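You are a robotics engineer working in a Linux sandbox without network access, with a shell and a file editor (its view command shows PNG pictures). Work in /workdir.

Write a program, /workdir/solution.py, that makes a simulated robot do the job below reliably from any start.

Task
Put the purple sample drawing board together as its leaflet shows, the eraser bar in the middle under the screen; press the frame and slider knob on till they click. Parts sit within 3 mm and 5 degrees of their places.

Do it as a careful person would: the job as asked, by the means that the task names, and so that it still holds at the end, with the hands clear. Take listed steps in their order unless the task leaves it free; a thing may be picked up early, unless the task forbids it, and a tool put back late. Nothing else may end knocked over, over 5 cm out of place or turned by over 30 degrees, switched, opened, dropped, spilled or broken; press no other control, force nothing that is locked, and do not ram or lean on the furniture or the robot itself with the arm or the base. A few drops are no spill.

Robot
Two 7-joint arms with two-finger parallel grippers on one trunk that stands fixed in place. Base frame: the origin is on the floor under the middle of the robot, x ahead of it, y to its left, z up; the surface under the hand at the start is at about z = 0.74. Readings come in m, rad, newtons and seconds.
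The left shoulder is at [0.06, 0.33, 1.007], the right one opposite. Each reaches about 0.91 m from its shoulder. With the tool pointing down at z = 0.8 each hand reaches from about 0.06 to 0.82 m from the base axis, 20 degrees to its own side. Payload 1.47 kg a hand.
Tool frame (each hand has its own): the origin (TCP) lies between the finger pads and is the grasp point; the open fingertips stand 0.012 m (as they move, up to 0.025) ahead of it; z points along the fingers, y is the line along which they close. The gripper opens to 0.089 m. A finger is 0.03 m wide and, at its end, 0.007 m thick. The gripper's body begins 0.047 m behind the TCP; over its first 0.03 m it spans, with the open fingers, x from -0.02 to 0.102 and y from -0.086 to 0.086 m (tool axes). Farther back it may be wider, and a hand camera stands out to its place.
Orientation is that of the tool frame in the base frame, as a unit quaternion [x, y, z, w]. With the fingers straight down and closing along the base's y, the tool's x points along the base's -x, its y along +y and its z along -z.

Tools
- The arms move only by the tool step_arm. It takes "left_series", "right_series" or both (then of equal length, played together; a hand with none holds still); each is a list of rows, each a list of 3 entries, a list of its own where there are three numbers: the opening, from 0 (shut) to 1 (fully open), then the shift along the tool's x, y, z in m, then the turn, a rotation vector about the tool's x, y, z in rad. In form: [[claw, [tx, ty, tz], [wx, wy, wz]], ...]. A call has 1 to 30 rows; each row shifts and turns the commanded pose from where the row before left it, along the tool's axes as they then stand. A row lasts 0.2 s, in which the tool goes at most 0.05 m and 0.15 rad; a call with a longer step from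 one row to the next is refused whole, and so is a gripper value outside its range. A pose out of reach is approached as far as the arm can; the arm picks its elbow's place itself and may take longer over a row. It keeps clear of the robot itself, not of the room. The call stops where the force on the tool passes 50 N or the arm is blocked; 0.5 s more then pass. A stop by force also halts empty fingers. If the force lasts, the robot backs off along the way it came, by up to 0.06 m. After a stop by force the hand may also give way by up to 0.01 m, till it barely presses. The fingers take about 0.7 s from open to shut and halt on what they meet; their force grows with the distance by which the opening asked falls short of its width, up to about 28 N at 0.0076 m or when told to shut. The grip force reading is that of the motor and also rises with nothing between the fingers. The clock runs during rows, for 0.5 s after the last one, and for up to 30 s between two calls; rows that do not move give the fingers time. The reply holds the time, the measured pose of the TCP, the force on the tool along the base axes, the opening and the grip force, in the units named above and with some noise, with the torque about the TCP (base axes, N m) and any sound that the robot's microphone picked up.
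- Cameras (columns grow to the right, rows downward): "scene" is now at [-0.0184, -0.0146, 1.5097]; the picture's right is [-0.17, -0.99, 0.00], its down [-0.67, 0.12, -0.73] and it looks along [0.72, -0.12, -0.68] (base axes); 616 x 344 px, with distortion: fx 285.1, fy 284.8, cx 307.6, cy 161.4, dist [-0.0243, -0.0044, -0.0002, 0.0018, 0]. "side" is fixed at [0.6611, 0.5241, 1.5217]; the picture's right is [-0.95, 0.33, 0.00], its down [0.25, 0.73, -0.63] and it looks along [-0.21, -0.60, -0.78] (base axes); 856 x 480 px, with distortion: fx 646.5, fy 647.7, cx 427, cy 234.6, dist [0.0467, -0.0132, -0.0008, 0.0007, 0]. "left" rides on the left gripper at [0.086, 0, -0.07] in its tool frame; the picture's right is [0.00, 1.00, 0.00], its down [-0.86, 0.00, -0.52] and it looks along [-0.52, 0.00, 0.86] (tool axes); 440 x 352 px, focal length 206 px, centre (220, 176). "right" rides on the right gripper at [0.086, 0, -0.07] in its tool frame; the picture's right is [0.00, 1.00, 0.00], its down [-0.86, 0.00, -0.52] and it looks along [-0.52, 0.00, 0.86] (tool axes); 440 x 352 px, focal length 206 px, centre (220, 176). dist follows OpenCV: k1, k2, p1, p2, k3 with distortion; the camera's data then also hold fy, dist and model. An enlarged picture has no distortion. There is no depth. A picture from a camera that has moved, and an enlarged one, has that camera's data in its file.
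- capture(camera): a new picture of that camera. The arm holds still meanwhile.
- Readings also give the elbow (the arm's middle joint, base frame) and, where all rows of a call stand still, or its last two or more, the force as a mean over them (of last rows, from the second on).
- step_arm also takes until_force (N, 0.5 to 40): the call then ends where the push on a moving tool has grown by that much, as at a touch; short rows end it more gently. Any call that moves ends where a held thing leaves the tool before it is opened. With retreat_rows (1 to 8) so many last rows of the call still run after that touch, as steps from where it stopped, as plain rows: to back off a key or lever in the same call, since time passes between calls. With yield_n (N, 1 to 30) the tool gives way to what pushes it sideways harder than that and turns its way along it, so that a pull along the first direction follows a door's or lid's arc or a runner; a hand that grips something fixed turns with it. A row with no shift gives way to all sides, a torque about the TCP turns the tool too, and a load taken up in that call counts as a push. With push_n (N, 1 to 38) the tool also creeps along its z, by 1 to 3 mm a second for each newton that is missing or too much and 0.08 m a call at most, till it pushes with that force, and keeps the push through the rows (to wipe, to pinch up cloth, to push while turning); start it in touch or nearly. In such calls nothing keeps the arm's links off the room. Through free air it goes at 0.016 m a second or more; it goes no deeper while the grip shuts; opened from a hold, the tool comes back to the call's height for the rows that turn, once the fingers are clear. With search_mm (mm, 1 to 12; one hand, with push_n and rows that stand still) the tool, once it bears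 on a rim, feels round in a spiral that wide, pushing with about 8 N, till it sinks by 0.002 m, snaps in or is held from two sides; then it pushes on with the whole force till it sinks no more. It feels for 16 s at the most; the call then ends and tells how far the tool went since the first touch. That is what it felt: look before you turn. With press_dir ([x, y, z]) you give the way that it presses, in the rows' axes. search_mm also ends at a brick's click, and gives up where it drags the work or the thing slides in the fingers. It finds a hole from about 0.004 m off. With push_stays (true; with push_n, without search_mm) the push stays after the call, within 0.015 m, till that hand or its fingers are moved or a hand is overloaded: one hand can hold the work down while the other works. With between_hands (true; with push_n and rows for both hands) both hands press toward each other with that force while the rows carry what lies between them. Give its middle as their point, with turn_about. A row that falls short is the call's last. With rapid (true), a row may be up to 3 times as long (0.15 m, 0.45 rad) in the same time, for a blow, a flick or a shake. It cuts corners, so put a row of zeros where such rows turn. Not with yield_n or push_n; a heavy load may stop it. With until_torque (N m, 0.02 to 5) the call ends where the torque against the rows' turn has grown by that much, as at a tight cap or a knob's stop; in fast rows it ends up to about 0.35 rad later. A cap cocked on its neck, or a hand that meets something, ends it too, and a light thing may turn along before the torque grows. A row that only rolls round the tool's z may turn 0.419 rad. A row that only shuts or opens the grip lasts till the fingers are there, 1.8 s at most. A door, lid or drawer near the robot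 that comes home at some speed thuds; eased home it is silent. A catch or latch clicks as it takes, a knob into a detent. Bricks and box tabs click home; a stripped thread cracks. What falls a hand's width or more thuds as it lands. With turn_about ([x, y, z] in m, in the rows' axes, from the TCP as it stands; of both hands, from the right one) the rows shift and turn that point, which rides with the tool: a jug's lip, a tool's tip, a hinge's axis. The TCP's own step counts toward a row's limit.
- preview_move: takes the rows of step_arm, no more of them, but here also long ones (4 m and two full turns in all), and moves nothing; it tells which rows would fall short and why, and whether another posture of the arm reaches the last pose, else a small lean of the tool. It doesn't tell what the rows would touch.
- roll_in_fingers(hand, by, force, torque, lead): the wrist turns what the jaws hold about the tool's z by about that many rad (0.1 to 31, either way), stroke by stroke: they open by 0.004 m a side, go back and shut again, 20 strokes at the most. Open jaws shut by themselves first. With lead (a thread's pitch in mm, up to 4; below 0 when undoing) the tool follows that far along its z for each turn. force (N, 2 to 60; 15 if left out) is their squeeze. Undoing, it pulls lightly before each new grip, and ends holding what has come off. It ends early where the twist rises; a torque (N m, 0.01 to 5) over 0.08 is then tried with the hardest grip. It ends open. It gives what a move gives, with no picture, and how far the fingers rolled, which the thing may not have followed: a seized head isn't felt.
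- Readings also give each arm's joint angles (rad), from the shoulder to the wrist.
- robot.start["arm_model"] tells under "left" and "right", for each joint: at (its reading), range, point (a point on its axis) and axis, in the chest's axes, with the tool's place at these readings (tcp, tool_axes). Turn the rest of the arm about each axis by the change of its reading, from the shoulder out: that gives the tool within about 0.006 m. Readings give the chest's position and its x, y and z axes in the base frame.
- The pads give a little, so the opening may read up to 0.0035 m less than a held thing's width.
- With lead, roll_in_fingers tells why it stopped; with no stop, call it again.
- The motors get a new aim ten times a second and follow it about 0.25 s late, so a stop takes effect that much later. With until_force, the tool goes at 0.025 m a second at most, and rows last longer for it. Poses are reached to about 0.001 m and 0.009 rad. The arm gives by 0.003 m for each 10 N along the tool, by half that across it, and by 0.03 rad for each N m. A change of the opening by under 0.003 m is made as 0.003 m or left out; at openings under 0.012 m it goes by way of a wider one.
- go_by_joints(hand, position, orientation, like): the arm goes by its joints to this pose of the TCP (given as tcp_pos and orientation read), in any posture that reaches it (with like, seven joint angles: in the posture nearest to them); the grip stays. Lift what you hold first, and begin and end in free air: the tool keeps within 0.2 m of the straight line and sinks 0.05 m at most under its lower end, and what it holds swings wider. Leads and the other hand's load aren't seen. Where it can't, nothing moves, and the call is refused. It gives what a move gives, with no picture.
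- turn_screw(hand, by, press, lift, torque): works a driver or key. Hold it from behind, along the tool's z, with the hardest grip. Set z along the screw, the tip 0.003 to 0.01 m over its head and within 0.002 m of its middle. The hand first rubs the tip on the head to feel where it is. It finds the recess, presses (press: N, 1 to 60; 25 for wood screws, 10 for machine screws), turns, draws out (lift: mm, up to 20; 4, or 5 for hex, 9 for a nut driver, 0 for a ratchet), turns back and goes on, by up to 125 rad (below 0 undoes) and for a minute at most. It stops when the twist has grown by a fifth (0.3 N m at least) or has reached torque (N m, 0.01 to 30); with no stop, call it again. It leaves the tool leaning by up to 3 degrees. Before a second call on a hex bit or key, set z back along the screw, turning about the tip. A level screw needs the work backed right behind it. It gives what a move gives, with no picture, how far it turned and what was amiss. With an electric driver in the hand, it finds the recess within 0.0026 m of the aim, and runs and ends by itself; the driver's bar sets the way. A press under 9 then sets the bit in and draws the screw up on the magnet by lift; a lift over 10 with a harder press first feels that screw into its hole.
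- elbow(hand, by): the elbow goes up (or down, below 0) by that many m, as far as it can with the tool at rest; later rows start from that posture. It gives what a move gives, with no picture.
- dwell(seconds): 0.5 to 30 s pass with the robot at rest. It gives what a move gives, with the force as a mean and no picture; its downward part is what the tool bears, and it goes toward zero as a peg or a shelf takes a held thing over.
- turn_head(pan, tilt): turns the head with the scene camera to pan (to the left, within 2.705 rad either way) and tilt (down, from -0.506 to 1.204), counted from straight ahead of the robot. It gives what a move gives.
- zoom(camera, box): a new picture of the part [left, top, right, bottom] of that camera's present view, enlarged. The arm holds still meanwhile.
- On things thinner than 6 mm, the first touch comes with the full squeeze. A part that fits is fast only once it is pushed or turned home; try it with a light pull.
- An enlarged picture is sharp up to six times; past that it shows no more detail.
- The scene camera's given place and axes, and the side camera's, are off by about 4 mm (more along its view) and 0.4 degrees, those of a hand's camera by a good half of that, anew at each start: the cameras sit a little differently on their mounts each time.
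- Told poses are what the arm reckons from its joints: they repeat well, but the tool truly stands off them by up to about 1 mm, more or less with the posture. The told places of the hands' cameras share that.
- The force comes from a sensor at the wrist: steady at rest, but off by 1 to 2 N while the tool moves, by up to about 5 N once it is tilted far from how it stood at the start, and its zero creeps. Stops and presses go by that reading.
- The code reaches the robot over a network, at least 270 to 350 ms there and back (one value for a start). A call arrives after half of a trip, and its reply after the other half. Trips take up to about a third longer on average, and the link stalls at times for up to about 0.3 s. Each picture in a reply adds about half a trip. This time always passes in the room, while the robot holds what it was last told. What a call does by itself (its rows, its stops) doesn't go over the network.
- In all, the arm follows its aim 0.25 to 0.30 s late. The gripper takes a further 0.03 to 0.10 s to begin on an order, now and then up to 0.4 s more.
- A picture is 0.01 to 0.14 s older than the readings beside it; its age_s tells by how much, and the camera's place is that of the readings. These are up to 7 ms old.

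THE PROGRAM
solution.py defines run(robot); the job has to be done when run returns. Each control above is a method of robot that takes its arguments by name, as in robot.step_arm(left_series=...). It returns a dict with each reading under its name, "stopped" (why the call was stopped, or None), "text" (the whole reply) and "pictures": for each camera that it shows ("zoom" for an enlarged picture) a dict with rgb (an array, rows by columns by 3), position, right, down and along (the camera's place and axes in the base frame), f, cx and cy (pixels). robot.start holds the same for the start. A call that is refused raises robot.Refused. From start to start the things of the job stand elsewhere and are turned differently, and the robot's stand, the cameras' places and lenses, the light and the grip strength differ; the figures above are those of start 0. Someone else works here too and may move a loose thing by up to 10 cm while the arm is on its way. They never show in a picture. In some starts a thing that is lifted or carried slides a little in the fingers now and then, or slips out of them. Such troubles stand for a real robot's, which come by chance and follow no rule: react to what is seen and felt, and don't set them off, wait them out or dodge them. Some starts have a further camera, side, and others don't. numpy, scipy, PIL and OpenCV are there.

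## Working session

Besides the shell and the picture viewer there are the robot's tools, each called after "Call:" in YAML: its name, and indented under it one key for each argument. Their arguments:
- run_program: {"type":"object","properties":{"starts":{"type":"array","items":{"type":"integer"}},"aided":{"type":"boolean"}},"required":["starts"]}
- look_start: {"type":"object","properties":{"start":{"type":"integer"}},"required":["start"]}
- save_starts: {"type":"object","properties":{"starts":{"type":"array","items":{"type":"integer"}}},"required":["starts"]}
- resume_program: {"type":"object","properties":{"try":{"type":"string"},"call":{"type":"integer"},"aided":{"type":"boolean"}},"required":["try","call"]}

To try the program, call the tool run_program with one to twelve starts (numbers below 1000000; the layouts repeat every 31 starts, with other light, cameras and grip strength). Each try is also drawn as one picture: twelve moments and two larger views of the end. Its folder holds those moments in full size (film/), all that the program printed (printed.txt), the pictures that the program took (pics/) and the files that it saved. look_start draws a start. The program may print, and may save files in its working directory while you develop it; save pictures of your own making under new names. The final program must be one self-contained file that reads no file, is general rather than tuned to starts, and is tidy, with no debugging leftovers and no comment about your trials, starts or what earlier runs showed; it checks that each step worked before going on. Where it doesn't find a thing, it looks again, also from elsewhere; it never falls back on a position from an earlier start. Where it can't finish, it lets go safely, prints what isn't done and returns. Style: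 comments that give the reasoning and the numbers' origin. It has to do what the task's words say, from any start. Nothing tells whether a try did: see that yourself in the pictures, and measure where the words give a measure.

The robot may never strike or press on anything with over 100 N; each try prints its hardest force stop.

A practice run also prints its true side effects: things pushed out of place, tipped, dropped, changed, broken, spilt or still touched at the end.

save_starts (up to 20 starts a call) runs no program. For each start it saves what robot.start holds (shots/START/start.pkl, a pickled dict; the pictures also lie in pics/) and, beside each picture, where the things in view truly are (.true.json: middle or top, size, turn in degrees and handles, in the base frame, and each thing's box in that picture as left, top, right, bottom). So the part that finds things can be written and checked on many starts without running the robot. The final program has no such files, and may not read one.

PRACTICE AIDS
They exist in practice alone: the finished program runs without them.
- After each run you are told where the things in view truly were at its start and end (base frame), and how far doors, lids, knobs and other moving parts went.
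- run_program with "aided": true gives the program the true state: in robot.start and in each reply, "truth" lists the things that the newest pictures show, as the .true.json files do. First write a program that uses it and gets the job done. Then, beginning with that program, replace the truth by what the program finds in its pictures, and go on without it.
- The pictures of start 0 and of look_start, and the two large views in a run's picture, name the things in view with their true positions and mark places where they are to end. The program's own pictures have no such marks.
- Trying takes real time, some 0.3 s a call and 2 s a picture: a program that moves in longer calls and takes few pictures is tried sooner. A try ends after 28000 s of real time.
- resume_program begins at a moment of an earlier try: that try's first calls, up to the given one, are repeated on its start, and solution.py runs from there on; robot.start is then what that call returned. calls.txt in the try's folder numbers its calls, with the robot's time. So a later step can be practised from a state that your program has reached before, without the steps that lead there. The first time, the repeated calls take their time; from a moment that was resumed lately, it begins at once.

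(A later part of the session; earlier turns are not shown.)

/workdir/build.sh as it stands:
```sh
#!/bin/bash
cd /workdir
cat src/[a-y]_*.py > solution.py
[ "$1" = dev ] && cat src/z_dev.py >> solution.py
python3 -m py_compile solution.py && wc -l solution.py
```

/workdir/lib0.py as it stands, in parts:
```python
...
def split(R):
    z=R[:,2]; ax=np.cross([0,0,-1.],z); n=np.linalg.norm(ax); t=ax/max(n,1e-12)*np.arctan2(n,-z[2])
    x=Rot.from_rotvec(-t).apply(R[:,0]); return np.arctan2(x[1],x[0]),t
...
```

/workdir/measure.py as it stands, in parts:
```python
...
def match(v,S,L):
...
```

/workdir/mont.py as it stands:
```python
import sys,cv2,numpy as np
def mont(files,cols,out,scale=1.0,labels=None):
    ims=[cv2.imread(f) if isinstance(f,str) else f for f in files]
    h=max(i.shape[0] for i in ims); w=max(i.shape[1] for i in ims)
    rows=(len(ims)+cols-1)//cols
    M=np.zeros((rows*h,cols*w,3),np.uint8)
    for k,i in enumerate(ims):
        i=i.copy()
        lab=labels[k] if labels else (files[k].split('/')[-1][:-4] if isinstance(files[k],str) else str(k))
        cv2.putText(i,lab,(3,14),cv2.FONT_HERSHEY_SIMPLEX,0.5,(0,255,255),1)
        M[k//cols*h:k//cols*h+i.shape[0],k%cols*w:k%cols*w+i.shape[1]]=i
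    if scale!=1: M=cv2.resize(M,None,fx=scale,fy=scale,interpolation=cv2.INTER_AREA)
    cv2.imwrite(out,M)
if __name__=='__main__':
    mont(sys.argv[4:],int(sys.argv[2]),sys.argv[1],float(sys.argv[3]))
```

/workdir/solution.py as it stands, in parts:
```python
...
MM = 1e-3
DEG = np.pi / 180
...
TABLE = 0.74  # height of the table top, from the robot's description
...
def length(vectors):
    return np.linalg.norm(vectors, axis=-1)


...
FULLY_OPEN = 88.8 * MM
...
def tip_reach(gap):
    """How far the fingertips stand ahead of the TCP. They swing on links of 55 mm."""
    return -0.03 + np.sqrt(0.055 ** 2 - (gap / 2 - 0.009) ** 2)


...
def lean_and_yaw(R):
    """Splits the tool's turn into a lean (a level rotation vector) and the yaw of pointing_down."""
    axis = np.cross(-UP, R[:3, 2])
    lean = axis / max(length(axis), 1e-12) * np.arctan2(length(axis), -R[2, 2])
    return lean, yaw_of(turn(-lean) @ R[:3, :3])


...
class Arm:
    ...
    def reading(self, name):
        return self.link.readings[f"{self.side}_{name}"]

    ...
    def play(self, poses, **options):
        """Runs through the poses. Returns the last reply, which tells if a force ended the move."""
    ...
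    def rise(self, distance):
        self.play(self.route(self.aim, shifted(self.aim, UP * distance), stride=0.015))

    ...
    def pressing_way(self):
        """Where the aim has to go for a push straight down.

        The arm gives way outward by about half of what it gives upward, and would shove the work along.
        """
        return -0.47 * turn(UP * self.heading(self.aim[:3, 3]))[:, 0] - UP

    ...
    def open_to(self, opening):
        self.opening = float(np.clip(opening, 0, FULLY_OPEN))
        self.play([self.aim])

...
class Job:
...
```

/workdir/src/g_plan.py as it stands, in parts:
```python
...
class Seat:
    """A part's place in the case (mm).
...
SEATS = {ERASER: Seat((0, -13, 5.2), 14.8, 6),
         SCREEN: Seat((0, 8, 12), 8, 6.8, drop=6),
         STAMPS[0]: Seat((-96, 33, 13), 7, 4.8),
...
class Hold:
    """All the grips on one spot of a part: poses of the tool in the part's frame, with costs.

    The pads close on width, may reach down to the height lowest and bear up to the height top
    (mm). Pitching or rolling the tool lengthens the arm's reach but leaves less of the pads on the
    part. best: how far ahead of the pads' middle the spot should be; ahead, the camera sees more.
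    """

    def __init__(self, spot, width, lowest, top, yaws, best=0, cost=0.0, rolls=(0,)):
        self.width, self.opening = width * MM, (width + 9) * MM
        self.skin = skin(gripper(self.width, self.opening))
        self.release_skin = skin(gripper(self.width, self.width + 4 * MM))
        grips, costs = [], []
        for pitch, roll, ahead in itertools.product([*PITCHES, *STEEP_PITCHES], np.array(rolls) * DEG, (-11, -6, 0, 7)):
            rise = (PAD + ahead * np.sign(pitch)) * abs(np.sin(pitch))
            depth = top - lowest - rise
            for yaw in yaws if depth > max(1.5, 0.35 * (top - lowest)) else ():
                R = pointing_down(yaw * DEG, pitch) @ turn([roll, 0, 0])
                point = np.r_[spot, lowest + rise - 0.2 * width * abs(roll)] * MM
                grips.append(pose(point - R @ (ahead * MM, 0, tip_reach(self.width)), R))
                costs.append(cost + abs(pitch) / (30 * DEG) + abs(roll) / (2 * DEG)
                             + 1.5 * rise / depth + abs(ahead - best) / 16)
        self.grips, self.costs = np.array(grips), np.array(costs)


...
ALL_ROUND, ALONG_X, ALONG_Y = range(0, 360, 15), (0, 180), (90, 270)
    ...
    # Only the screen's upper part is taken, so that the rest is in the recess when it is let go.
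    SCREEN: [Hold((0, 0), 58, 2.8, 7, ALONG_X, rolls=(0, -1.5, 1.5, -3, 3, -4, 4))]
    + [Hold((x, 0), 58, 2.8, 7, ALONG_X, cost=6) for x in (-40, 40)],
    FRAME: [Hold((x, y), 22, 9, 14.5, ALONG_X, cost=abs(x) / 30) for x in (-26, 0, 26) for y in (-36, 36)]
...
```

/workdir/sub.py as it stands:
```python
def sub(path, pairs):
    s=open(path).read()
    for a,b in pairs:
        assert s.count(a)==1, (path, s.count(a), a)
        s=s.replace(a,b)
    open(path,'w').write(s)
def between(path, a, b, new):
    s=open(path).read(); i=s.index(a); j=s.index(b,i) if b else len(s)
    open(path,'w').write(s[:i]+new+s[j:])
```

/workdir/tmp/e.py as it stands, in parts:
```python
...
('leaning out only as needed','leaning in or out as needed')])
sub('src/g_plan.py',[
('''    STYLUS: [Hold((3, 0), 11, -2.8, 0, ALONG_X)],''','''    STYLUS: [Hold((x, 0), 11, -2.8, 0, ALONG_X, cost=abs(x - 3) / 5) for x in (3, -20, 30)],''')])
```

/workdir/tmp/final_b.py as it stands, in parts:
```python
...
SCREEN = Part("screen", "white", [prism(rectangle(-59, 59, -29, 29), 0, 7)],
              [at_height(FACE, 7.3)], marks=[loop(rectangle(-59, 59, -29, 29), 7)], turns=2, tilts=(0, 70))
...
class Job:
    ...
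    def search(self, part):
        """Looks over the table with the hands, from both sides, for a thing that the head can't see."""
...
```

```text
truly, parts that move: pink birthday box left front ear turns from 90 (shut) to 0 (open) degrees: -0 at the start, -0 to -0 on the way, -0 at the end; pink birthday box left side turns from 90 (shut) to 0 (open) degrees: -0 at the start, -0 to -0 on the way, -0 at the end; pink birthday box front wall turns from 90 (shut) to 0 (open) degrees: -0 at the start, -0 to -0 on the way, -0 at the end; pink birthday box wall top turns from 90 (shut) to 0 (open) degrees: -0 at the start, -0 to -0 on the way, -0 at the end; pink birthday box inner wall turns from 90 (shut) to 0 (open) degrees: -0 at the start, -0 to -0 on the way, -0 at the end; pink birthday box left back ear turns from 90 (shut) to 0 (open) degrees: 0 at the start, 0 to 0 on the way, 0 at the end
screen: stopped in row 5 (left hand): the held thing left the tool; the commanded pose is now the measured one
screen: stopped in row 5 (left hand): the held thing left the tool; the commanded pose is now the measured one
screen: the case is not where it was
The drawing board is put together.

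start 171: the program ran to its end; ended at 878 s after 505 calls; force stops 0; side effects: none; picture: runs/045_start171/film.png
truly, at the start (base frame, m): drawing board case middle [0.607, -0.04, 0.75], turned -90.0 degrees; eraser bar middle [0.459, 0.165, 0.752], turned 35.0 degrees; screen panel middle [0.722, 0.17, 0.76], turned -100.0 degrees; round shape stamp middle [0.74, -0.09, 0.751], turned 11.0 degrees; square shape stamp middle [0.73, -0.18, 0.751], turned -178.0 degrees; triangle shape stamp middle [0.62, -0.19, 0.751], turned 40.0 degrees; drawing stylus middle [0.563, 0.199, 0.761], turned -100.0 degrees; screen frame middle [0.566, -0.31, 0.748], turned 136.0 degrees; slider knob middle [0.717, 0.032, 0.747], turned -180.0 degrees; capital a sign letter middle [0.575, 0.345, 0.765], turned 170.0 degrees; parts rest middle [0.653, 0.183, 0.75], turned -100.0 degrees; capital h sign letter middle [0.66, 0.32, 0.765], turned -82.0 degrees; capital h sign letter middle [0.56, 0.43, 0.765], turned -78.0 degrees; capital b sign letter middle [0.645, 0.395, 0.765], turned -110.0 degrees
truly, at the end (base frame, m): drawing board case middle [0.606, -0.041, 0.75], turned -89.0 degrees; eraser bar middle [0.593, -0.04, 0.757], turned -89.0 degrees; screen panel middle [0.614, -0.04, 0.756], turned -89.0 degrees; round shape stamp middle [0.569, 0.054, 0.764], turned -5.0 degrees; square shape stamp middle [0.603, 0.055, 0.764], turned -179.0 degrees; triangle shape stamp middle [0.636, 0.053, 0.764], turned 151.0 degrees; drawing stylus middle [0.607, -0.136, 0.761], turned 1.0 degrees; screen frame middle [0.614, -0.04, 0.761], turned -89.0 degrees; slider knob middle [0.554, -0.041, 0.769], turned -148.0 degrees; ring case middle [0.44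, -0.545, 0.753], turned -80.0 degrees; pink birthday box left front ear middle [0.318, -0.653, 0.741], turned to -0.0 degrees (shut 90.0, open 0.0); pink birthday box left side middle [0.411, -0.653, 0.741], turned to -0.0 degrees (shut 90.0, open 0.0); pink birthday box left back ear middle [0.502, -0.653, 0.741], turned to 0.0 degrees (shut 90.0, open 0.0); pink birthday box front wall middle [0.318, -0.76, 0.741], turned to -0.0 degrees (shut 90.0, open 0.0); pink birthday box wall top middle [0.289, -0.76, 0.741], turned to -0.0 degrees (shut 90.0, open 0.0); capital r sign letter middle [0.55, 0.62, 0.765], turned -30.0 degrees
truly, parts that move: pink birthday box left front ear turns from 90 (shut) to 0 (open) degrees: -0 at the start, -0 to -0 on the way, -0 at the end; pink birthday box left side turns from 90 (shut) to 0 (open) degrees: -0 at the start, -0 to -0 on the way, -0 at the end; pink birthday box left back ear turns from 90 (shut) to 0 (open) degrees: 0 at the start, 0 to 0 on the way, 0 at the end; pink birthday box front wall turns from 90 (shut) to 0 (open) degrees: -0 at the start, -0 to -0 on the way, -0 at the end; pink birthday box wall top turns from 90 (shut) to 0 (open) degrees: -0 at the start, -0 to -0 on the way, -0 at the end; pink birthday box inner wall turns from 90 (shut) to 0 (open) degrees: -0 at the start, -0 to -0 on the way, -0 at the end; pink birthday box left lid wing turns from 90 (shut) to 0 (open) degrees: 0 at the start, 0 to 0 on the way, 0 at the end
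triangle stamp: the case is not where it was
square stamp: it is no longer where it was
The drawing board is put together.

start 172: the program ran to its end; ended at 702 s after 422 calls; force stops 0; side effects: none; picture: runs/045_start172/film.png
truly, at the start (base frame, m): drawing board case middle [0.471, -0.009, 0.75], turned 174.0 degrees; eraser bar middle [0.588, 0.275, 0.752], turned -75.0 degrees; screen panel middle [0.72, 0.18, 0.76], turned -90.0 degrees; round shape stamp middle [0.594, -0.162, 0.751], turned 159.0 degrees; square shape stamp middle [0.44, 0.103, 0.751], turned -10.0 degrees; triangle shape stamp middle [0.679, 0.003, 0.751], turned 96.0 degrees; drawing stylus middle [0.559, 0.18, 0.761], turned -90.0 degrees; screen frame middle [0.618, -0.249, 0.748], turned 171.0 degrees; slider knob middle [0.667, -0.133, 0.747], turned -71.0 degrees; capital a sign letter middle [0.575, 0.345, 0.765], turned 170.0 degrees; capital h sign letter middle [0.56, 0.43, 0.765], turned -78.0 degrees; capital h sign letter middle [0.66, 0.32, 0.765], turned -82.0 degrees; parts rest middle [0.65, 0.18, 0.75], turned -90.0 degrees; capital b sign letter middle [0.645, 0.395, 0.765], turned -110.0 degrees
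truly, at the end (base frame, m): drawing board case middle [0.472, -0.009, 0.75], turned 175.0 degrees; eraser bar middle [0.473, 0.004, 0.757], turned 176.0 degrees; screen panel middle [0.471, -0.017, 0.756], turned -5.0 degrees; round shape stamp middle [0.571, 0.019, 0.764], turned -101.0 degrees; square shape stamp middle [0.567, -0.016, 0.764], turned 85.0 degrees; triangle shape stamp middle [0.561, -0.047, 0.764], turned 55.0 degrees; drawing stylus middle [0.375, 0.0, 0.76], turned -95.0 degrees; screen frame middle [0.471, -0.017, 0.761], turned 175.0 degrees; slider knob middle [0.476, 0.043, 0.769], turned -77.0 degrees; ring case middle [0.44, -0.545, 0.753], turned -80.0 degrees; pink birthday box left front ear middle [0.318, -0.653, 0.741], turned to -0.0 degrees (shut 90.0, open 0.0); pink birthday box left side middle [0.41, -0.653, 0.741], turned to -0.0 degrees (shut 90.0, open 0.0); pink birthday box left back ear middle [0.502, -0.653, 0.741], turned to 0.0 degrees (shut 90.0, open 0.0); pink birthday box front wall middle [0.318, -0.76, 0.741], turned to -0.0 degrees (shut 90.0, open 0.0); capital r sign letter middle [0.55, 0.62, 0.765], turned -30.0 degrees; pink birthday box wall top middle [0.289, -0.76, 0.741], turned to -0.0 degrees (shut 90.0, open 0.0)
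truly, parts that move: pink birthday box left front ear turns from 90 (shut) to 0 (open) degrees: -0 at the start, -0 to -0 on the way, -0 at the end; pink birthday box left side turns from 90 (shut) to 0 (open) degrees: -0 at the start, -0 to -0 on the way, -0 at the end; pink birthday box left back ear turns from 90 (shut) to 0 (open) degrees: 0 at the start, 0 to 0 on the way, 0 at the end; pink birthday box front wall turns from 90 (shut) to 0 (open) degrees: -0 at the start, -0 to -0 on the way, -0 at the end; pink birthday box wall top turns from 90 (shut) to 0 (open) degrees: -0 at the start, -0 to -0 on the way, -0 at the end; pink birthday box inner wall turns from 90 (shut) to 0 (open) degrees: -0 at the start, -0 to -0 on the way, -0 at the end; pink birthday box left lid wing turns from 90 (shut) to 0 (open) degrees: 0 at the start, 0 to 0 on the way, 0 at the end
The drawing board is put together.

start 173: the program ran to its end; ended at 792 s after 454 calls; force stops 0; side effects: none; picture: runs/045_start173/film.png
truly, at the start (base frame, m): drawing board case middle [0.552, 0.066, 0.75], turned -5.0 degrees; eraser bar middle [0.637, 0.39, 0.768], turned 157.0 degrees; screen panel middle [0.719, 0.358, 0.76], turned -89.0 degrees; round shape stamp middle [0.824, 0.369, 0.751], turned 140.0 degrees; square shape stamp middle [0.501, 0.242, 0.751], turned -34.0 degrees; triangle shape stamp middle [0.74, 0.04, 0.751], turned -23.0 degrees; drawing stylus middle [0.557, 0.354, 0.761], turned -89.0 degrees; screen frame middle [0.599, -0.167, 0.748], turned 132.0 degrees; slider knob middle [0.692, 0.217, 0.747], turned -39.0 degrees; capital a sign letter middle [0.575, 0.495, 0.765], turned 170.0 degrees; capital h sign letter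 middle [0.56, 0.58, 0.765], turned -78.0 degrees; capital h sign letter middle [0.66, 0.47, 0.765], turned -82.0 degrees; capital b sign letter middle [0.645, 0.545, 0.765], turned -110.0 degrees; parts rest middle [0.649, 0.356, 0.75], turned -89.0 degrees; capital t sign letter middle [0.555, 0.67, 0.765], turned -125.0 degrees; capital p sign letter middle [0.73, 0.535, 0.765], turned -165.0 degrees
truly, at the end (base frame, m): drawing board case middle [0.549, 0.067, 0.75], turned -5.0 degrees; eraser bar middle [0.549, 0.054, 0.757], turned -6.0 degrees; screen panel middle [0.55, 0.075, 0.756], turned -5.0 degrees; round shape stamp middle [0.45, 0.04, 0.764], turned 133.0 degrees; square shape stamp middle [0.454, 0.075, 0.764], turned -5.0 degrees; triangle shape stamp middle [0.457, 0.112, 0.764], turned -5.0 degrees; drawing stylus middle [0.645, 0.056, 0.76], turned 85.0 degrees; screen frame middle [0.55, 0.075, 0.761], turned 174.0 degrees; slider knob middle [0.545, 0.015, 0.769], turned -58.0 degrees; pink birthday box front wall middle [0.318, -0.61, 0.741], turned to -0.0 degrees (shut 90.0, open 0.0); pink birthday box left front ear middle [0.318, -0.503, 0.741], turned to -0.0 degrees (shut 90.0, open 0.0); pink birthday box wall top middle [0.289, -0.61, 0.741], turned to -0.0 degrees (shut 90.0, open 0.0); pink birthday box inner wall middle [0.261, -0.61, 0.741], turned to -0.0 degrees (shut 90.0, open 0.0); pink birthday box middle [0.411, -0.61, 0.741], turned -90.0 degrees; pink birthday box left side middle [0.41, -0.503, 0.741], turned to -0.0 degrees (shut 90.0, open 0.0); pink birthday box right front ear middle [0.318, -0.717, 0.741], turned to -0.0 degrees (shut 90.0, open 0.0)
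truly, parts that move: pink birthday box front wall turns from 90 (shut) to 0 (open) degrees: -0 at the start, -0 to -0 on the way, -0 at the end; pink birthday box left front ear turns from 90 (shut) to 0 (open) degrees: -0 at the start, -0 to -0 on the way, -0 at the end; pink birthday box wall top turns from 90 (shut) to 0 (open) degrees: -0 at the start, -0 to -0 on the way, -0 at the end; pink birthday box inner wall turns from 90 (shut) to 0 (open) degrees: -0 at the start, -0 to -0 on the way, -0 at the end; pink birthday box left side turns from 90 (shut) to 0 (open) degrees: -0 at the start, -0 to -0 on the way, -0 at the end; pink birthday box right front ear turns from 90 (shut) to 0 (open) degrees: -0 at the start, -0 to -0 on the way, -0 at the end; pink birthday box left back ear turns from 90 (shut) to 0 (open) degrees: 0 at the start, 0 to 0 on the way, 0 at the end; pink birthday box left lid wing turns from 90 (shut) to 0 (open) degrees: 0 at the start, 0 to 0 on the way, 0 at the end
The drawing board is put together.

start 174: the program ran to its end; ended at 933 s after 562 calls; force stops 0; side effects: none; picture: runs/045_start174/film.png
truly, at the start (base frame, m): drawing board case middle [0.684, -0.012, 0.75], turned 179.0 degrees; eraser bar middle [0.579, 0.171, 0.752], turned 103.0 degrees; screen panel middle [0.765, 0.285, 0.76], turned -94.0 degrees; round shape stamp middle [0.522, 0.096, 0.751], turned -10.0 degrees; square shape stamp middle [0.707, 0.168, 0.751], turned -77.0 degrees; triangle shape stamp middle [0.463, 0.101, 0.751], turned -29.0 degrees; drawing stylus middle [0.604, 0.297, 0.761], turned -94.0 degrees; screen frame middle [0.645, -0.201, 0.748], turned -18.0 degrees; slider knob middle [0.801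, -0.129, 0.747], turned 27.0 degrees; capital a sign letter middle [0.625, 0.445, 0.765], turned 170.0 degrees; parts rest middle [0.695, 0.29, 0.75], turned -94.0 degrees; capital h sign letter middle [0.61, 0.53, 0.765], turned -78.0 degrees; capital h sign letter middle [0.71, 0.42, 0.765], turned -82.0 degrees; capital b sign letter middle [0.695, 0.495, 0.765], turned -110.0 degrees; ring case middle [0.49, -0.445, 0.753], turned -80.0 degrees; capital t sign letter middle [0.605, 0.62, 0.765], turned -125.0 degrees
truly, at the end (base frame, m): drawing board case middle [0.694, 0.001, 0.75], turned 177.0 degrees; eraser bar middle [0.694, 0.015, 0.757], turned 177.0 degrees; screen panel middle [0.693, -0.007, 0.756], turned 177.0 degrees; round shape stamp middle [0.792, 0.033, 0.764], turned -59.0 degrees; square shape stamp middle [0.79, -0.002, 0.764], turned -94.0 degrees; triangle shape stamp middle [0.791, -0.034, 0.764], turned -63.0 degrees; drawing stylus middle [0.599, 0.008, 0.761], turned -93.0 degrees; screen frame middle [0.694, -0.007, 0.761], turned -3.0 degrees; slider knob middle [0.696, 0.054, 0.769], turned 99.0 degrees; pink birthday box left front ear middle [0.368, -0.553, 0.741], turned to -0.0 degrees (shut 90.0, open 0.0); pink birthday box wall top middle [0.339, -0.66, 0.741], turned to -0.0 degrees (shut 90.0, open 0.0); pink birthday box inner wall middle [0.311, -0.66, 0.741], turned to -0.0 degrees (shut 90.0, open 0.0); pink birthday box front wall middle [0.368, -0.66, 0.741], turned to -0.0 degrees (shut 90.0, open 0.0); pink birthday box left side middle [0.46, -0.553, 0.741], turned to -0.0 degrees (shut 90.0, open 0.0); pink birthday box middle [0.46, -0.66, 0.741], turned -90.0 degrees; ring case middle [0.49, -0.445, 0.753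], turned -80.0 degrees
truly, parts that move: pink birthday box left front ear turns from 90 (shut) to 0 (open) degrees: -0 at the start, -0 to -0 on the way, -0 at the end; pink birthday box wall top turns from 90 (shut) to 0 (open) degrees: -0 at the start, -0 to -0 on the way, -0 at the end; pink birthday box inner wall turns from 90 (shut) to 0 (open) degrees: -0 at the start, -0 to -0 on the way, -0 at the end; pink birthday box front wall turns from 90 (shut) to 0 (open) degrees: -0 at the start, -0 to -0 on the way, -0 at the end; pink birthday box left side turns from 90 (shut) to 0 (open) degrees: -0 at the start, -0 to -0 on the way, -0 at the end; pink birthday box left back ear turns from 90 (shut) to 0 (open) degrees: 0 at the start, 0 to 0 on the way, 0 at the end; pink birthday box left lid wing turns from 90 (shut) to 0 (open) degrees: 0 at the start, 0 to 0 on the way, 0 at the end
eraser bar: it is no longer where it was
stylus: the case is not where it was
The drawing board is put together.

start 175: the program ran to its end; ended at 843 s after 472 calls; force stops 0; side effects: none; picture: runs/045_start175/film.png
truly, at the start (base frame, m): drawing board case middle [0.616, 0.081, 0.75], turned 0.0 degrees; eraser bar middle [0.695, 0.327, 0.761], turned 4.0 degrees; screen panel middle [0.767, 0.267, 0.76], turned -85.0 degrees; round shape stamp middle [0.728, -0.061, 0.751], turned 70.0 degrees; square shape stamp middle [0.447, 0.288, 0.751], turned -143.0 degrees; triangle shape stamp middle [0.799, 0.05, 0.751], turned -39.0 degrees; drawing stylus middle [0.606, 0.253, 0.761], turned -85.0 degrees; screen frame middle [0.619, -0.126, 0.748], turned -177.0 degrees; slider knob middle [0.699, -0.251, 0.747], turned 153.0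 degrees; capital a sign letter middle [0.625, 0.445, 0.765], turned 170.0 degrees; parts rest middle [0.697, 0.261, 0.75], turned -85.0 degrees; capital h sign letter middle [0.61, 0.53, 0.765], turned -78.0 degrees; capital h sign letter middle [0.71, 0.42, 0.765], turned -82.0 degrees; capital b sign letter middle [0.695, 0.495, 0.765], turned -110.0 degrees; capital t sign letter middle [0.605, 0.62, 0.765], turned -125.0 degrees; ring case middle [0.49, -0.445, 0.753], turned -80.0 degrees
truly, at the end (base frame, m): drawing board case middle [0.601, 0.087, 0.75], turned -1.0 degrees; eraser bar middle [0.6, 0.074, 0.757], turned -1.0 degrees; screen panel middle [0.601, 0.095, 0.756], turned -1.0 degrees; round shape stamp middle [0.504, 0.053, 0.764], turned 69.0 degrees; square shape stamp middle [0.505, 0.088, 0.764], turned 179.0 degrees; triangle shape stamp middle [0.509, 0.121, 0.764], turned -121.0 degrees; drawing stylus middle [0.697, 0.084, 0.76], turned 89.0 degrees; screen frame middle [0.601, 0.095, 0.761], turned 179.0 degrees; slider knob middle [0.599, 0.035, 0.769], turned 169.0 degrees; pink birthday box left front ear middle [0.368, -0.553, 0.741], turned to -0.0 degrees (shut 90.0, open 0.0); pink birthday box wall top middle [0.339, -0.66, 0.741], turned to -0.0 degrees (shut 90.0, open 0.0); pink birthday box inner wall middle [0.311, -0.66, 0.741], turned to -0.0 degrees (shut 90.0, open 0.0); pink birthday box front wall middle [0.368, -0.66, 0.741], turned to -0.0 degrees (shut 90.0, open 0.0); pink birthday box left side middle [0.46, -0.553, 0.741], turned to -0.0 degrees (shut 90.0, open 0.0); pink birthday box middle [0.46, -0.66, 0.741], turned -90.0 degrees; ring case middle [0.49, -0.445, 0.753], turned -80.0 degrees
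truly, parts that move: pink birthday box left front ear turns from 90 (shut) to 0 (open) degrees: -0 at the start, -0 to -0 on the way, -0 at the end; pink birthday box wall top turns from 90 (shut) to 0 (open) degrees: -0 at the start, -0 to -0 on the way, -0 at the end; pink birthday box inner wall turns from 90 (shut) to 0 (open) degrees: -0 at the start, -0 to -0 on the way, -0 at the end; pink birthday box front wall turns from 90 (shut) to 0 (open) degrees: -0 at the start, -0 to -0 on the way, -0 at the end; pink birthday box left side turns from 90 (shut) to 0 (open) degrees: -0 at the start, -0 to -0 on the way, -0 at the end; pink birthday box left back ear turns from 90 (shut) to 0 (open) degrees: 0 at the start, 0 to 0 on the way, 0 at the end; pink birthday box left lid wing turns from 90 (shut) to 0 (open) degrees: 0 at the start, 0 to 0 on the way, 0 at the end
The drawing board is put together.
```

```bash
cd /workdir && grep -n "turn_head" runs/045_start170/calls.txt; sed -n 95,200p runs/045_start170/calls.txt | awk '{printf "%s:%s:%s ",$1,$2,substr($4,1,4)}'; echo; ls runs/045_start170/pics | grep png | sed -n 18,62p | tr '\n' ' '
```

```text
4:4 15.2 s turn_head
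80:80 165.2 s turn_head
109:109 221.3 s turn_head
164:164 312.5 s turn_head
95:197.3:step 96:198.7:dwel 97:199.0:zoom 98:200.9:step 99:203.4:step 100:204.5:step 101:206.2:step 102:207.5:step 103:209.7:step 104:211.0:step 105:212.5:step 106:214.1:step 107:215.7:step 108:220.0:step 109:221.3:turn 110:221.7:capt 111:222.2:zoom 112:222.7:zoom 113:223.3:zoom 114:223.8:zoom 115:231.9:go_b 116:234.3:step 117:235.3:step 118:236.7:dwel 119:237.0:zoom 120:241.2:step 121:242.5:dwel 122:242.8:zoom 123:249.2:step 124:250.6:dwel 125:250.9:zoom 126:252.4:step 127:254.9:step 128:256.1:step 129:257.9:step 130:259.2:step 131:260.8:step 132:262.2:dwel 133:262.5:zoom 134:263.9:step 135:265.6:step 136:267.1:dwel 137:267.4:zoom 138:268.8:step 139:269.8:step 140:270.9:step 141:272.0:step 142:273.0:step 143:275.1:step 144:276.1:step 145:277.6:dwel 146:277.9:zoom 147:279.3:step 148:280.4:step 149:281.6:step 150:283.6:step 151:287.8:step 152:289.7:step 153:291.5:step 154:292.8:step 155:294.2:step 156:295.4:step 157:297.5:step 158:298.9:dwel 159:299.2:zoom 160:303.5:step 161:304.9:dwel 162:305.2:zoom 163:311.1:step 164:312.5:turn 165:312.9:capt 166:313.4:zoom 167:313.9:zoom 168:314.5:zoom 169:315.0:zoom 170:325.9:go_b 171:329.5:step 172:330.6:step 173:331.9:dwel 174:332.2:zoom 175:335.0:step 176:336.4:dwel 177:336.7:zoom 178:339.5:step 179:340.9:dwel 180:341.2:zoom 181:351.1:step 182:352.5:dwel 183:352.8:zoom 184:356.0:step 185:357.4:dwel 186:357.7:zoom 187:360.8:step 188:362.1:dwel 189:362.4:zoom 190:365.7:step 191:367.1:dwel 192:367.4:zoom 193:371.5:step 194:372.9:dwel 195:373.3:zoom 196:375.1:step 197:377.6:step 198:378.7:step 199:379.8:step 200:380.9:step 
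068_zoom.png 072_zoom.png 076_zoom.png 079_zoom.png 083_zoom.png 100_scene.png 101_zoom.png 102_zoom.png 103_zoom.png 104_zoom.png 110_zoom.png 114_zoom.png 119_zoom.png 134_scene.png 135_zoom.png 136_zoom.png 137_zoom.png 138_zoom.png 144_zoom.png 147_zoom.png 151_zoom.png 159_zoom.png 164_zoom.png 174_zoom.png 188_zoom.png 191_zoom.png 195_scene.png 196_zoom.png 197_zoom.png 198_zoom.png 199_zoom.png 205_zoom.png 208_zoom.png 211_zoom.png 215_zoom.png 218_zoom.png 221_zoom.png 224_zoom.png 228_zoom.png 240_zoom.png 245_zoom.png 260_zoom.png 264_zoom.png 267_zoom.png 270_zoom.png 
```

View /workdir/runs/045_start170/film.png

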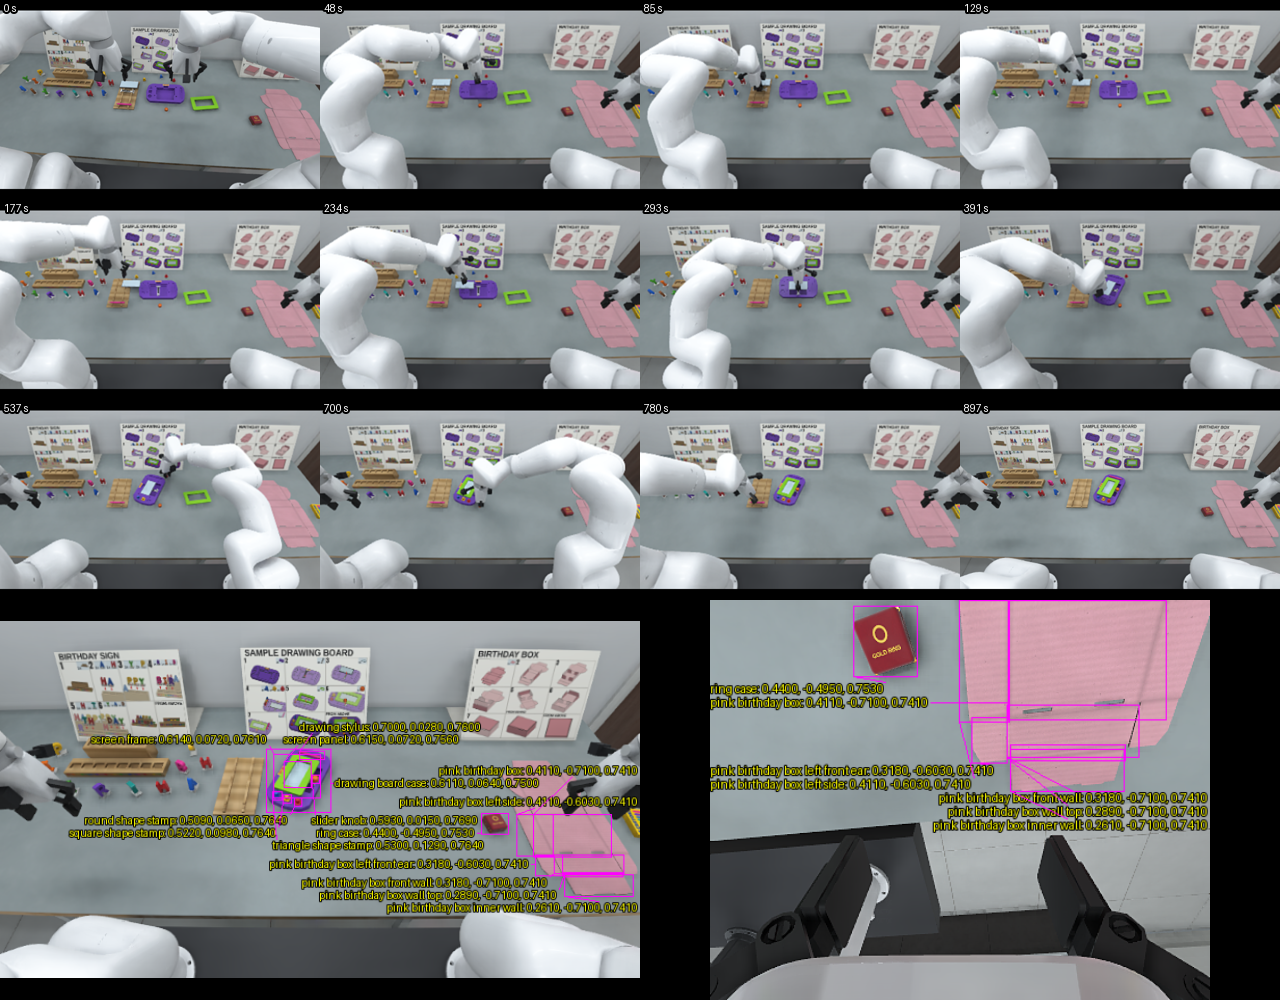

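```bash
cd /workdir && P=runs/045_start170/pics; ls runs/045_start170/film; python3 mont.py tmp/m.png 4 0.85 $P/164_zoom.png $P/174_zoom.png $P/188_zoom.png $P/191_zoom.png $P/205_zoom.png $P/208_zoom.png $P/215_zoom.png $P/218_zoom.png
```

```text
00_0s.png
01_48s.png
02_85s.png
03_129s.png
04_177s.png
05_234s.png
06_293s.png
07_391s.png
08_537s.png
09_700s.png
10_780s.png
11_897s.png
```

View /workdir/tmp/m.png

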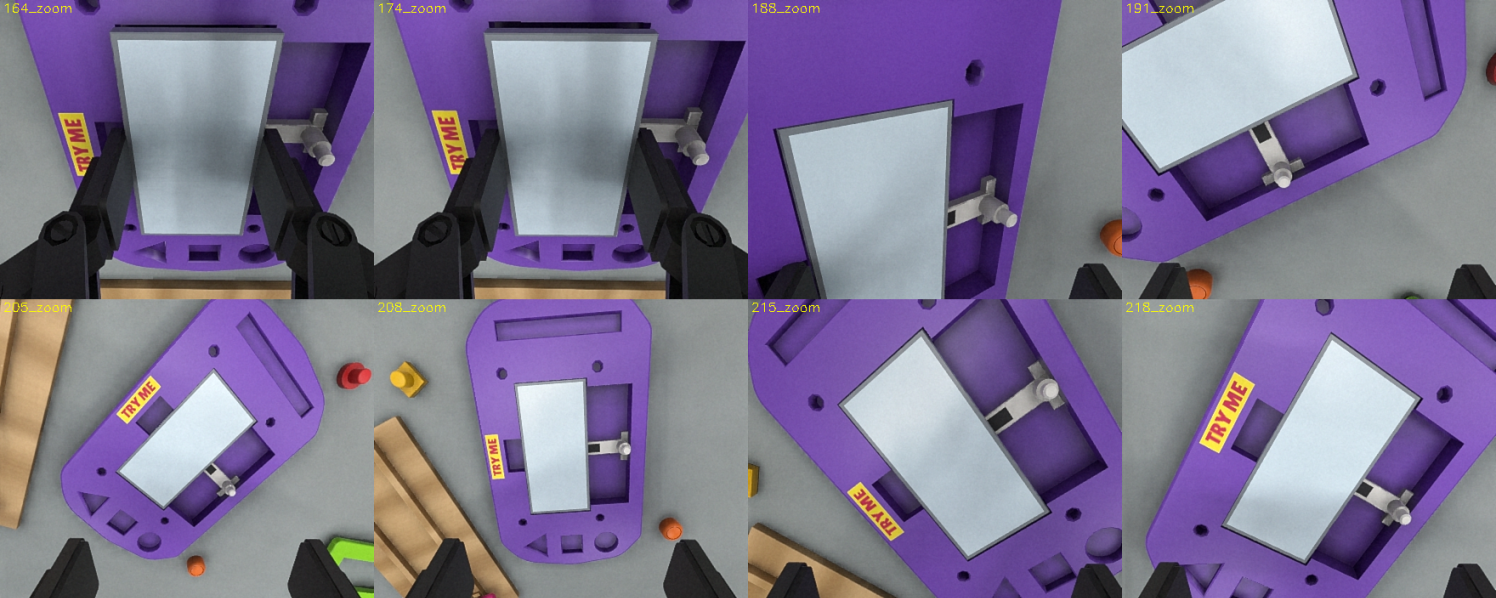

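```bash
cd /workdir && cat > exp.py <<'E'

def run(robot):
    pics = {c: robot.capture(camera=c)["pictures"][c] for c in ("left", "right")}
    robot.start["pictures"] = pics
    job = Job(robot); arm = job.arms[0]; arm.opening = 0
    def show(t):
        job.link("dwell", seconds=0.5)
        T = arm.tool
        print(t, (T[:3, 3] * 1e3).round(1), 'tip', round((T[2, 3] - tip_reach(arm.gap) - TABLE) * 1e3, 1), 'lean', (lean_and_yaw(T)[0] / DEG).round(1), 'F', arm.reading("contact_force"), arm.reading("wrist_torque"), 'gap', arm.gap)
    print(robot.start["stopped"])
    show("lowered")
    way = arm.aim[:3, :3].T @ arm.pressing_way()
    r = arm.play([arm.aim], push_n=8, search_mm=3, press_dir=(way / length(way)).tolist())
    print([l for l in r['text'].split('\n') if not l.startswith(('left', 'right', 'chest', 'head', 'clock'))])
    show("searched"); job.link("capture", camera="left")
    arm.rise(0.7 * MM); arm.open_to(arm.gap + 5 * MM); show("opened")
    arm.rise(25 * MM); show("risen"); job.link("capture", camera="left")
    arm.open_to(FULLY_OPEN); show("wide"); job.link("capture", camera="left")
    arm.rise(40 * MM); show("risen"); job.link("capture", camera="left")
E
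./build.sh; cat exp.py >> solution.py
```

```text
1855 solution.py
```

Call:
resume_program:
  try: "045_start170"
  call: 150

```text
start 170: the program ran to its end; ended at 308 s after 18 calls; force stops 0; side effects: none; picture: runs/046_start170/film.png
truly, at the start (base frame, m): drawing board case middle [0.607, 0.01, 0.75], turned -90.0 degrees; eraser bar middle [0.601, 0.251, 0.768], turned -4.0 degrees; screen panel middle [0.659, 0.251, 0.76], turned -91.0 degrees; round shape stamp middle [0.729, -0.043, 0.751], turned -44.0 degrees; square shape stamp middle [0.723, 0.16, 0.751], turned 104.0 degrees; triangle shape stamp middle [0.757, 0.049, 0.751], turned 58.0 degrees; drawing stylus middle [0.498, 0.252, 0.761], turned -91.0 degrees; screen frame middle [0.545, -0.224, 0.748], turned 99.0 degrees; slider knob middle [0.486, 0.0, 0.747], turned -70.0 degrees; parts rest middle [0.589, 0.252, 0.75], turned -91.0 degrees; capital a sign letter middle [0.575, 0.395, 0.765], turned 170.0 degrees; capital h sign letter middle [0.66, 0.37, 0.765], turned -82.0 degrees; capital h sign letter middle [0.56, 0.48, 0.765], turned -78.0 degrees
truly, at the end (base frame, m): drawing board case middle [0.61, 0.013, 0.75], turned -90.0 degrees; eraser bar middle [0.596, 0.014, 0.757], turned -90.0 degrees; screen panel middle [0.617, 0.013, 0.756], turned -90.0 degrees; round shape stamp middle [0.729, -0.043, 0.751], turned -44.0 degrees; square shape stamp middle [0.723, 0.16, 0.751], turned 104.0 degrees; triangle shape stamp middle [0.757, 0.049, 0.751], turned 58.0 degrees; drawing stylus middle [0.498, 0.252, 0.761], turned -91.0 degrees; screen frame middle [0.545, -0.224, 0.748], turned 99.0 degrees; slider knob middle [0.486,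 0.0, 0.747], turned -70.0 degrees; pink birthday box left front ear middle [0.318, -0.603, 0.741], turned to -0.0 degrees (shut 90.0, open 0.0); pink birthday box left side middle [0.411, -0.603, 0.741], turned to -0.0 degrees (shut 90.0, open 0.0); parts rest middle [0.589, 0.252, 0.75], turned -91.0 degrees; ring case middle [0.44, -0.495, 0.753], turned -80.0 degrees; drawing board leaflet middle [0.893, 0.049, 0.873], turned -90.0 degrees; pink birthday box front wall middle [0.318, -0.71, 0.741], turned to -0.0 degrees (shut 90.0, open 0.0); pink birthday box wall top middle [0.289, -0.71, 0.741], turned to -0.0 degrees (shut 90.0, open 0.0)
truly, parts that move: pink birthday box left front ear turns from 90 (shut) to 0 (open) degrees: -0 at the start, -0 to -0 on the way, -0 at the end; pink birthday box left side turns from 90 (shut) to 0 (open) degrees: -0 at the start, -0 to -0 on the way, -0 at the end; pink birthday box front wall turns from 90 (shut) to 0 (open) degrees: -0 at the start, -0 to -0 on the way, -0 at the end; pink birthday box wall top turns from 90 (shut) to 0 (open) degrees: -0 at the start, -0 to -0 on the way, -0 at the end; pink birthday box inner wall turns from 90 (shut) to 0 (open) degrees: -0 at the start, -0 to -0 on the way, -0 at the end
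stopped in row 6 (left hand): the force on the tool changed by as much as was asked; the commanded pose now lies on the row's line, as far along as the tool got
lowered [615.2   9.5 782.8] tip 21.6 lean [ 0.5 -0.   0. ] F [0.1, 0.2, 0.4] [-0.02, -0.04, 0.01] gap 0.058
['the left tool went since the first touch: [-0.0036, 0.0033, -0.0055]', 'stopped in row 1 (left hand): it sank and bears again, or is held from two sides; the commanded pose is now the measured one']
searched [611.1  13.  775.8] tip 14.6 lean [ 0.1 -0.7  0. ] F [-0.6, 0.3, 1.1] [0.07, 0.03, 0.0] gap 0.058
opened [611.5  12.9 776.2] tip 16.0 lean [ 0.1 -0.7  0. ] F [0.1, -0.1, -0.9] [0.02, 0.03, 0.0] gap 0.0629
risen [611.6  13.1 800.9] tip 40.7 lean [ 0.1 -0.7  0. ] F [-0.1, -0.3, 0.4] [0.05, 0.0, 0.01] gap 0.0631
wide [611.5  13.1 800.9] tip 48.8 lean [ 0.1 -0.7  0. ] F [-0.1, -0.1, 0.4] [0.03, 0.0, 0.01] gap 0.0888
risen [611.4  13.1 840.7] tip 88.6 lean [ 0.1 -0.7  0. ] F [-0.2, 0.1, 0.5] [0.0, -0.02, -0.01] gap 0.0888
```

```bash
cd /workdir && python3 - <<'E'
import glob,re,collections
rows=collections.defaultdict(list)
for d in sorted(glob.glob('runs/02[78]_*')+glob.glob('runs/03[167]_*')):
    part=None; plan=None; cur=None
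    for l in open(d+'/log.txt'):
        m=re.search(r'plan (\w+) hold (\d) pitch (\S+) roll (\S+)',l)
        if m: plan=(m[2],m[3].replace('-0','0'),m[4].replace('-0','0'))
        m=re.match(r'\[\d+\] (insert|locate|set_down|recover) ?(\w*)',l)
        if m:
            cur=None
            if m[1]=='insert': cur=[]; rows[m[2]].append((d[5:8]+'_'+d[14:],plan,cur))
        m=re.search(r'(down|searched): missing (\S+)',l)
        if m and cur is not None: cur.append(m[1][0]+m[2])
print(' | '.join(f"{r[0][4:]} p{r[1][1]} r{r[1][2]} {','.join(r[2])}" for r in rows['screen'] if r[2]))
for p in rows:
    n=[r for r in rows[p] if r[2]]
    print(p,len(n),'retries',sum(len(r[2])>1 for r in n),'searches',sum(any(x[0]=='s' for x in r[2]) for r in n))
E
```

```text
101 p0 r0 d6.3 | 102 p0 r0 d5.1 | 103 p0 r0 d5.8 | 104 p0 r0 d4.4 | 105 p16 r-3 d-0.4 | 106 p0 r0 d4.8 | 107 p0 r0 d5.5 | 108 p0 r0 d5.6 | 109 p0 r0 d5.3 | 110 p0 r0 d4.5 | 111 p0 r0 d4.5 | 112 p8 r0 d0.1 | 113 p16 r0 d-0.3 | 114 p0 r0 d5.2 | 115 p0 r0 d5.4 | 116 p0 r0 d5.7 | 117 p0 r0 d5.1 | 118 p0 r3 d3.8 | 119 p16 r0 d-0.1 | 120 p0 r0 d5.2 | 121 p0 r0 d5.4 | 122 p0 r0 d6.0 | 123 p8 r0 d1.9 | 100 p0 r0 d5.1 | 120 p0 r0 d5.1 | 124 p16 r0 d0.1 | 125 p0 r0 d6.7 | 126 p0 r0 d5.3 | 127 p0 r0 d6.1 | 128 p0 r0 d3.9 | 129 p8 r0 d2.3 | 130 p0 r0 d4.4 | 131 p0 r0 d5.2 | 132 p0 r0 d4.9 | 133 p0 r0 d5.5 | 134 p0 r0 d5.4 | 135 p0 r0 d5.3 | 136 p16 r-3 d-0.3 | 137 p0 r0 d5.1 | 138 p0 r0 d5.7 | 139 p0 r0 d5.7 | 140 p0 r0 d4.4 | 141 p0 r0 d4.9 | 142 p0 r0 d6.3 | 137 p0 r0 d5.5 | 143 p8 r0 d1.8 | 144 p16 r0 d0.1 | 145 p0 r0 d5.5 | 146 p0 r0 d5.9 | 147 p0 r0 d5.7 | 148 p0 r0 d2.5 | 149 p0 r3 d3.5 | 150 p16 r0 d0.8 | 151 p8 r0 d2.1 | 152 p0 r0 d2.5 | 153 p0 r0 d4.7
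eraser 57 retries 1 searches 0
screen 56 retries 0 searches 0
triangle 57 retries 4 searches 1
square 55 retries 1 searches 1
round 55 retries 2 searches 0
frame 54 retries 1 searches 0
knob 54 retries 10 searches 1
stylus 54 retries 0 searches 0
```

```bash
cd /workdir && python3 - <<'E'
from sub import sub
sub('src/g_plan.py',[
('''    part. best: how far ahead of the pads' middle the spot should be; ahead, the camera sees more.
    """

    def __init__(self, spot, width, lowest, top, yaws, best=0, cost=0.0, rolls=(0,)):
''','''    part. aheads: how far ahead of the pads' middle the spot may be, and best: where it should be;
    ahead, the camera sees more.
    """

    def __init__(self, spot, width, lowest, top, yaws, best=0, cost=0.0, rolls=(0,), aheads=(-11, -6, 0, 7)):
'''),
('np.array(rolls) * DEG, (-11, -6, 0, 7)):','np.array(rolls) * DEG, aheads):'),
('''    SCREEN: [Hold((0, 0), 58, 2.8, 7, ALONG_X, rolls=(0, -1.5, 1.5, -3, 3, -4, 4))]
''','''    # The case's notch is just as wide as a finger: right in the middle, one could jam in it.
    SCREEN: [Hold((0, 0), 58, 2.8, 7, ALONG_X, best=7, rolls=(0, -1.5, 1.5, -3, 3, -4, 4), aheads=(-11, -6, 7))]
'''),
('Seat((0, 8, 12), 8, 6.8, drop=6)','Seat((0, 8, 12), 8, 7.5, drop=6)'),
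])
E
cat t_moves.py; python3 t_moves.py 'runs/037_*' | cut -c1-220;  python3 t_moves.py 'runs/028_start11[23]' | cut -c1-220
```

```text
import sys,glob,re,numpy as np
for run in sorted(sum([glob.glob(a) for a in sys.argv[1:]],[])):
    try: L=open(run+'/log.txt').read().split('\n')
    except: continue
    prev=None; why=''
    for l in L:
        if 'TROUBLE' in l: why=l.split('TROUBLE')[1][:75]
        if 'sighted' in l:
            d=eval(l[l.index('{'):])
            if prev and why:
                mv={k:(prev.get(k),v) for k,v in d.items() if k not in prev or (np.hypot(*np.subtract(v[:2],prev[k][:2]))>12 and np.hypot(*np.subtract(v[:2],d['cas'][:2]))>(0 if k in('cas',) or 'left the tool' in why and k==cur else 125))}
                print(run[5:],why,'|',cur,mv); why=''
            prev=d
        m=re.search(r'\] install (\w{3})',l)
        if m: cur=m[1]
        elif prev is None: cur=''
037_start137  insert stopped in row 4 (left hand): the held thing left the tool; the com | era {'era': ((617, 170, 12, 0), (516, -2, 17, 0))}
037_start137  go stopped in row 6 (left hand): the held thing left the tool; the command | scr {'scr': ((692, 222, 19, 0), (602, 128, 19, 0))}
037_start143  grasp it is no longer where it was | era {'era': ((577, 170, 11, 0), (509, 193, 11, 0))}
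037_start144  grasp it is no longer where it was | squ {'squ': ((448, 288, 10, 0), (457, 366, 10, 0))}
037_start145  grasp it is no longer where it was | rou {'rou': ((757, 211, 10, 0), (726, 163, 10, 0))}
037_start146  go stopped in row 4 (left hand): the held thing left the tool; the command | era {'era': ((497, 361, 11, 0), (482, 313, 45, 84))}
037_start146  go stopped in row 6 (right hand): the held thing left the tool; the comman | kno {'kno': ((620, -255, 7, 0), (617, -122, 7, 0))}
037_start147  grasp no grip reaches it | tri {}
037_start151  go stopped in row 7 (left hand): the held thing left the tool; the command | scr {'scr': ((766, 362, 3, 0), (668, 265, 34, 12))}
037_start152  go stopped in row 5 (left hand): the held thing left the tool; the command | scr {'scr': ((746, 293, 19, 0), (726, 200, 18, 7))}
037_start152  insert stopped in row 1 (right hand): the held thing left the tool; the co | fra {}
028_start112  grasp it is no longer where it was | era {'era': ((577, 172, 12, 0), (527, 180, 11, 0))}
028_start113  grasp it is no longer where it was | era {'era': ((704, 326, 11, 0), (648, 370, 17, 14)), 'scr': ((784, 270, 3, 0), (767, 265, 19, 0))}
```

```bash
cd /workdir && cat > t_drift.py <<'E'
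import glob,re,sys,numpy as np
for d in sorted(sum([glob.glob(a) for a in sys.argv[1:]],[])):
    ctx='';plan='';out=[]
    for l in open(d+'/log.txt'):
        m=re.search(r'plan (\w+) hold (\d) pitch (\S+)',l)
        if m: plan=m[1][0]+m[3]
        m=re.match(r'\[\d+\] (insert|press_home) ?(\w*)',l)
        if m: ctx=m[1][:3]+':'+m[2][:3]
        if 'searched' in l: ctx+='+search'
        m=re.search(r'fit \d+ case .*? d \[\s*(\S+)\s+(\S+)',l)
        if m and ctx:
            v=np.hypot(float(m[1]),float(m[2]))
            if v>2.5: out.append(f'{ctx}({plan}) {v:.1f}')
    if out: print(d[5:],'; '.join(out))
E
python3 t_drift.py 'runs/02[78]_*' 'runs/03[167]_*' | cut -c1-200
```

```text
027_start101 ins:sty(l0) 3.1
027_start103 ins:sty(l16) 2.6
027_start104 ins:sty(l0) 2.9
027_start107 ins:kno(r-16) 2.6; ins:sty(l-8) 3.0; ins:sty(l-8) 3.0
027_start108 ins:sty(l0) 2.8
027_start110 ins:sty(l0) 2.6
027_start111 ins:rou(l24) 3.9; ins:sty(l0) 3.4
028_start112 ins:squ(l32) 2.6; ins:sty(l0) 2.9
028_start113 ins:squ(r8) 4.6; ins:sty(l0) 2.9
028_start115 ins:scr(l0) 5.6
028_start117 ins:scr(r8) 3.7; ins:sty(l0) 2.6
028_start119 ins:sty(l0) 4.1
028_start121 ins:sty(l16) 3.9
028_start122 ins:era(r0) 3.9
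031_start120 ins:rou(l8) 3.4; ins:sty(l0) 2.5
031_start127 ins:rou(l8) 2.7; ins:fra(r0) 3.0
036_start132 ins:sty(l0) 3.0
036_start135 ins:sty(l0) 2.9
036_start139 ins:squ(r8) 3.0; ins:sty(l0) 3.1
036_start140 ins:sty(l16) 2.9
036_start141 ins:sty(l0) 3.6
036_start142 ins:rou(l24) 4.2
037_start137 ins:tri+search(l0) 2.7
037_start144 ins:squ(r8) 2.5; ins:sty(l0) 3.0
037_start146 ins:scr(l0) 2.8; ins:sty(l0) 2.9
037_start148 ins:scr(r8) 3.6; ins:squ+search(l0) 8.6
037_start151 ins:rou(l8) 4.8
037_start153 ins:era(r0) 6.0
```

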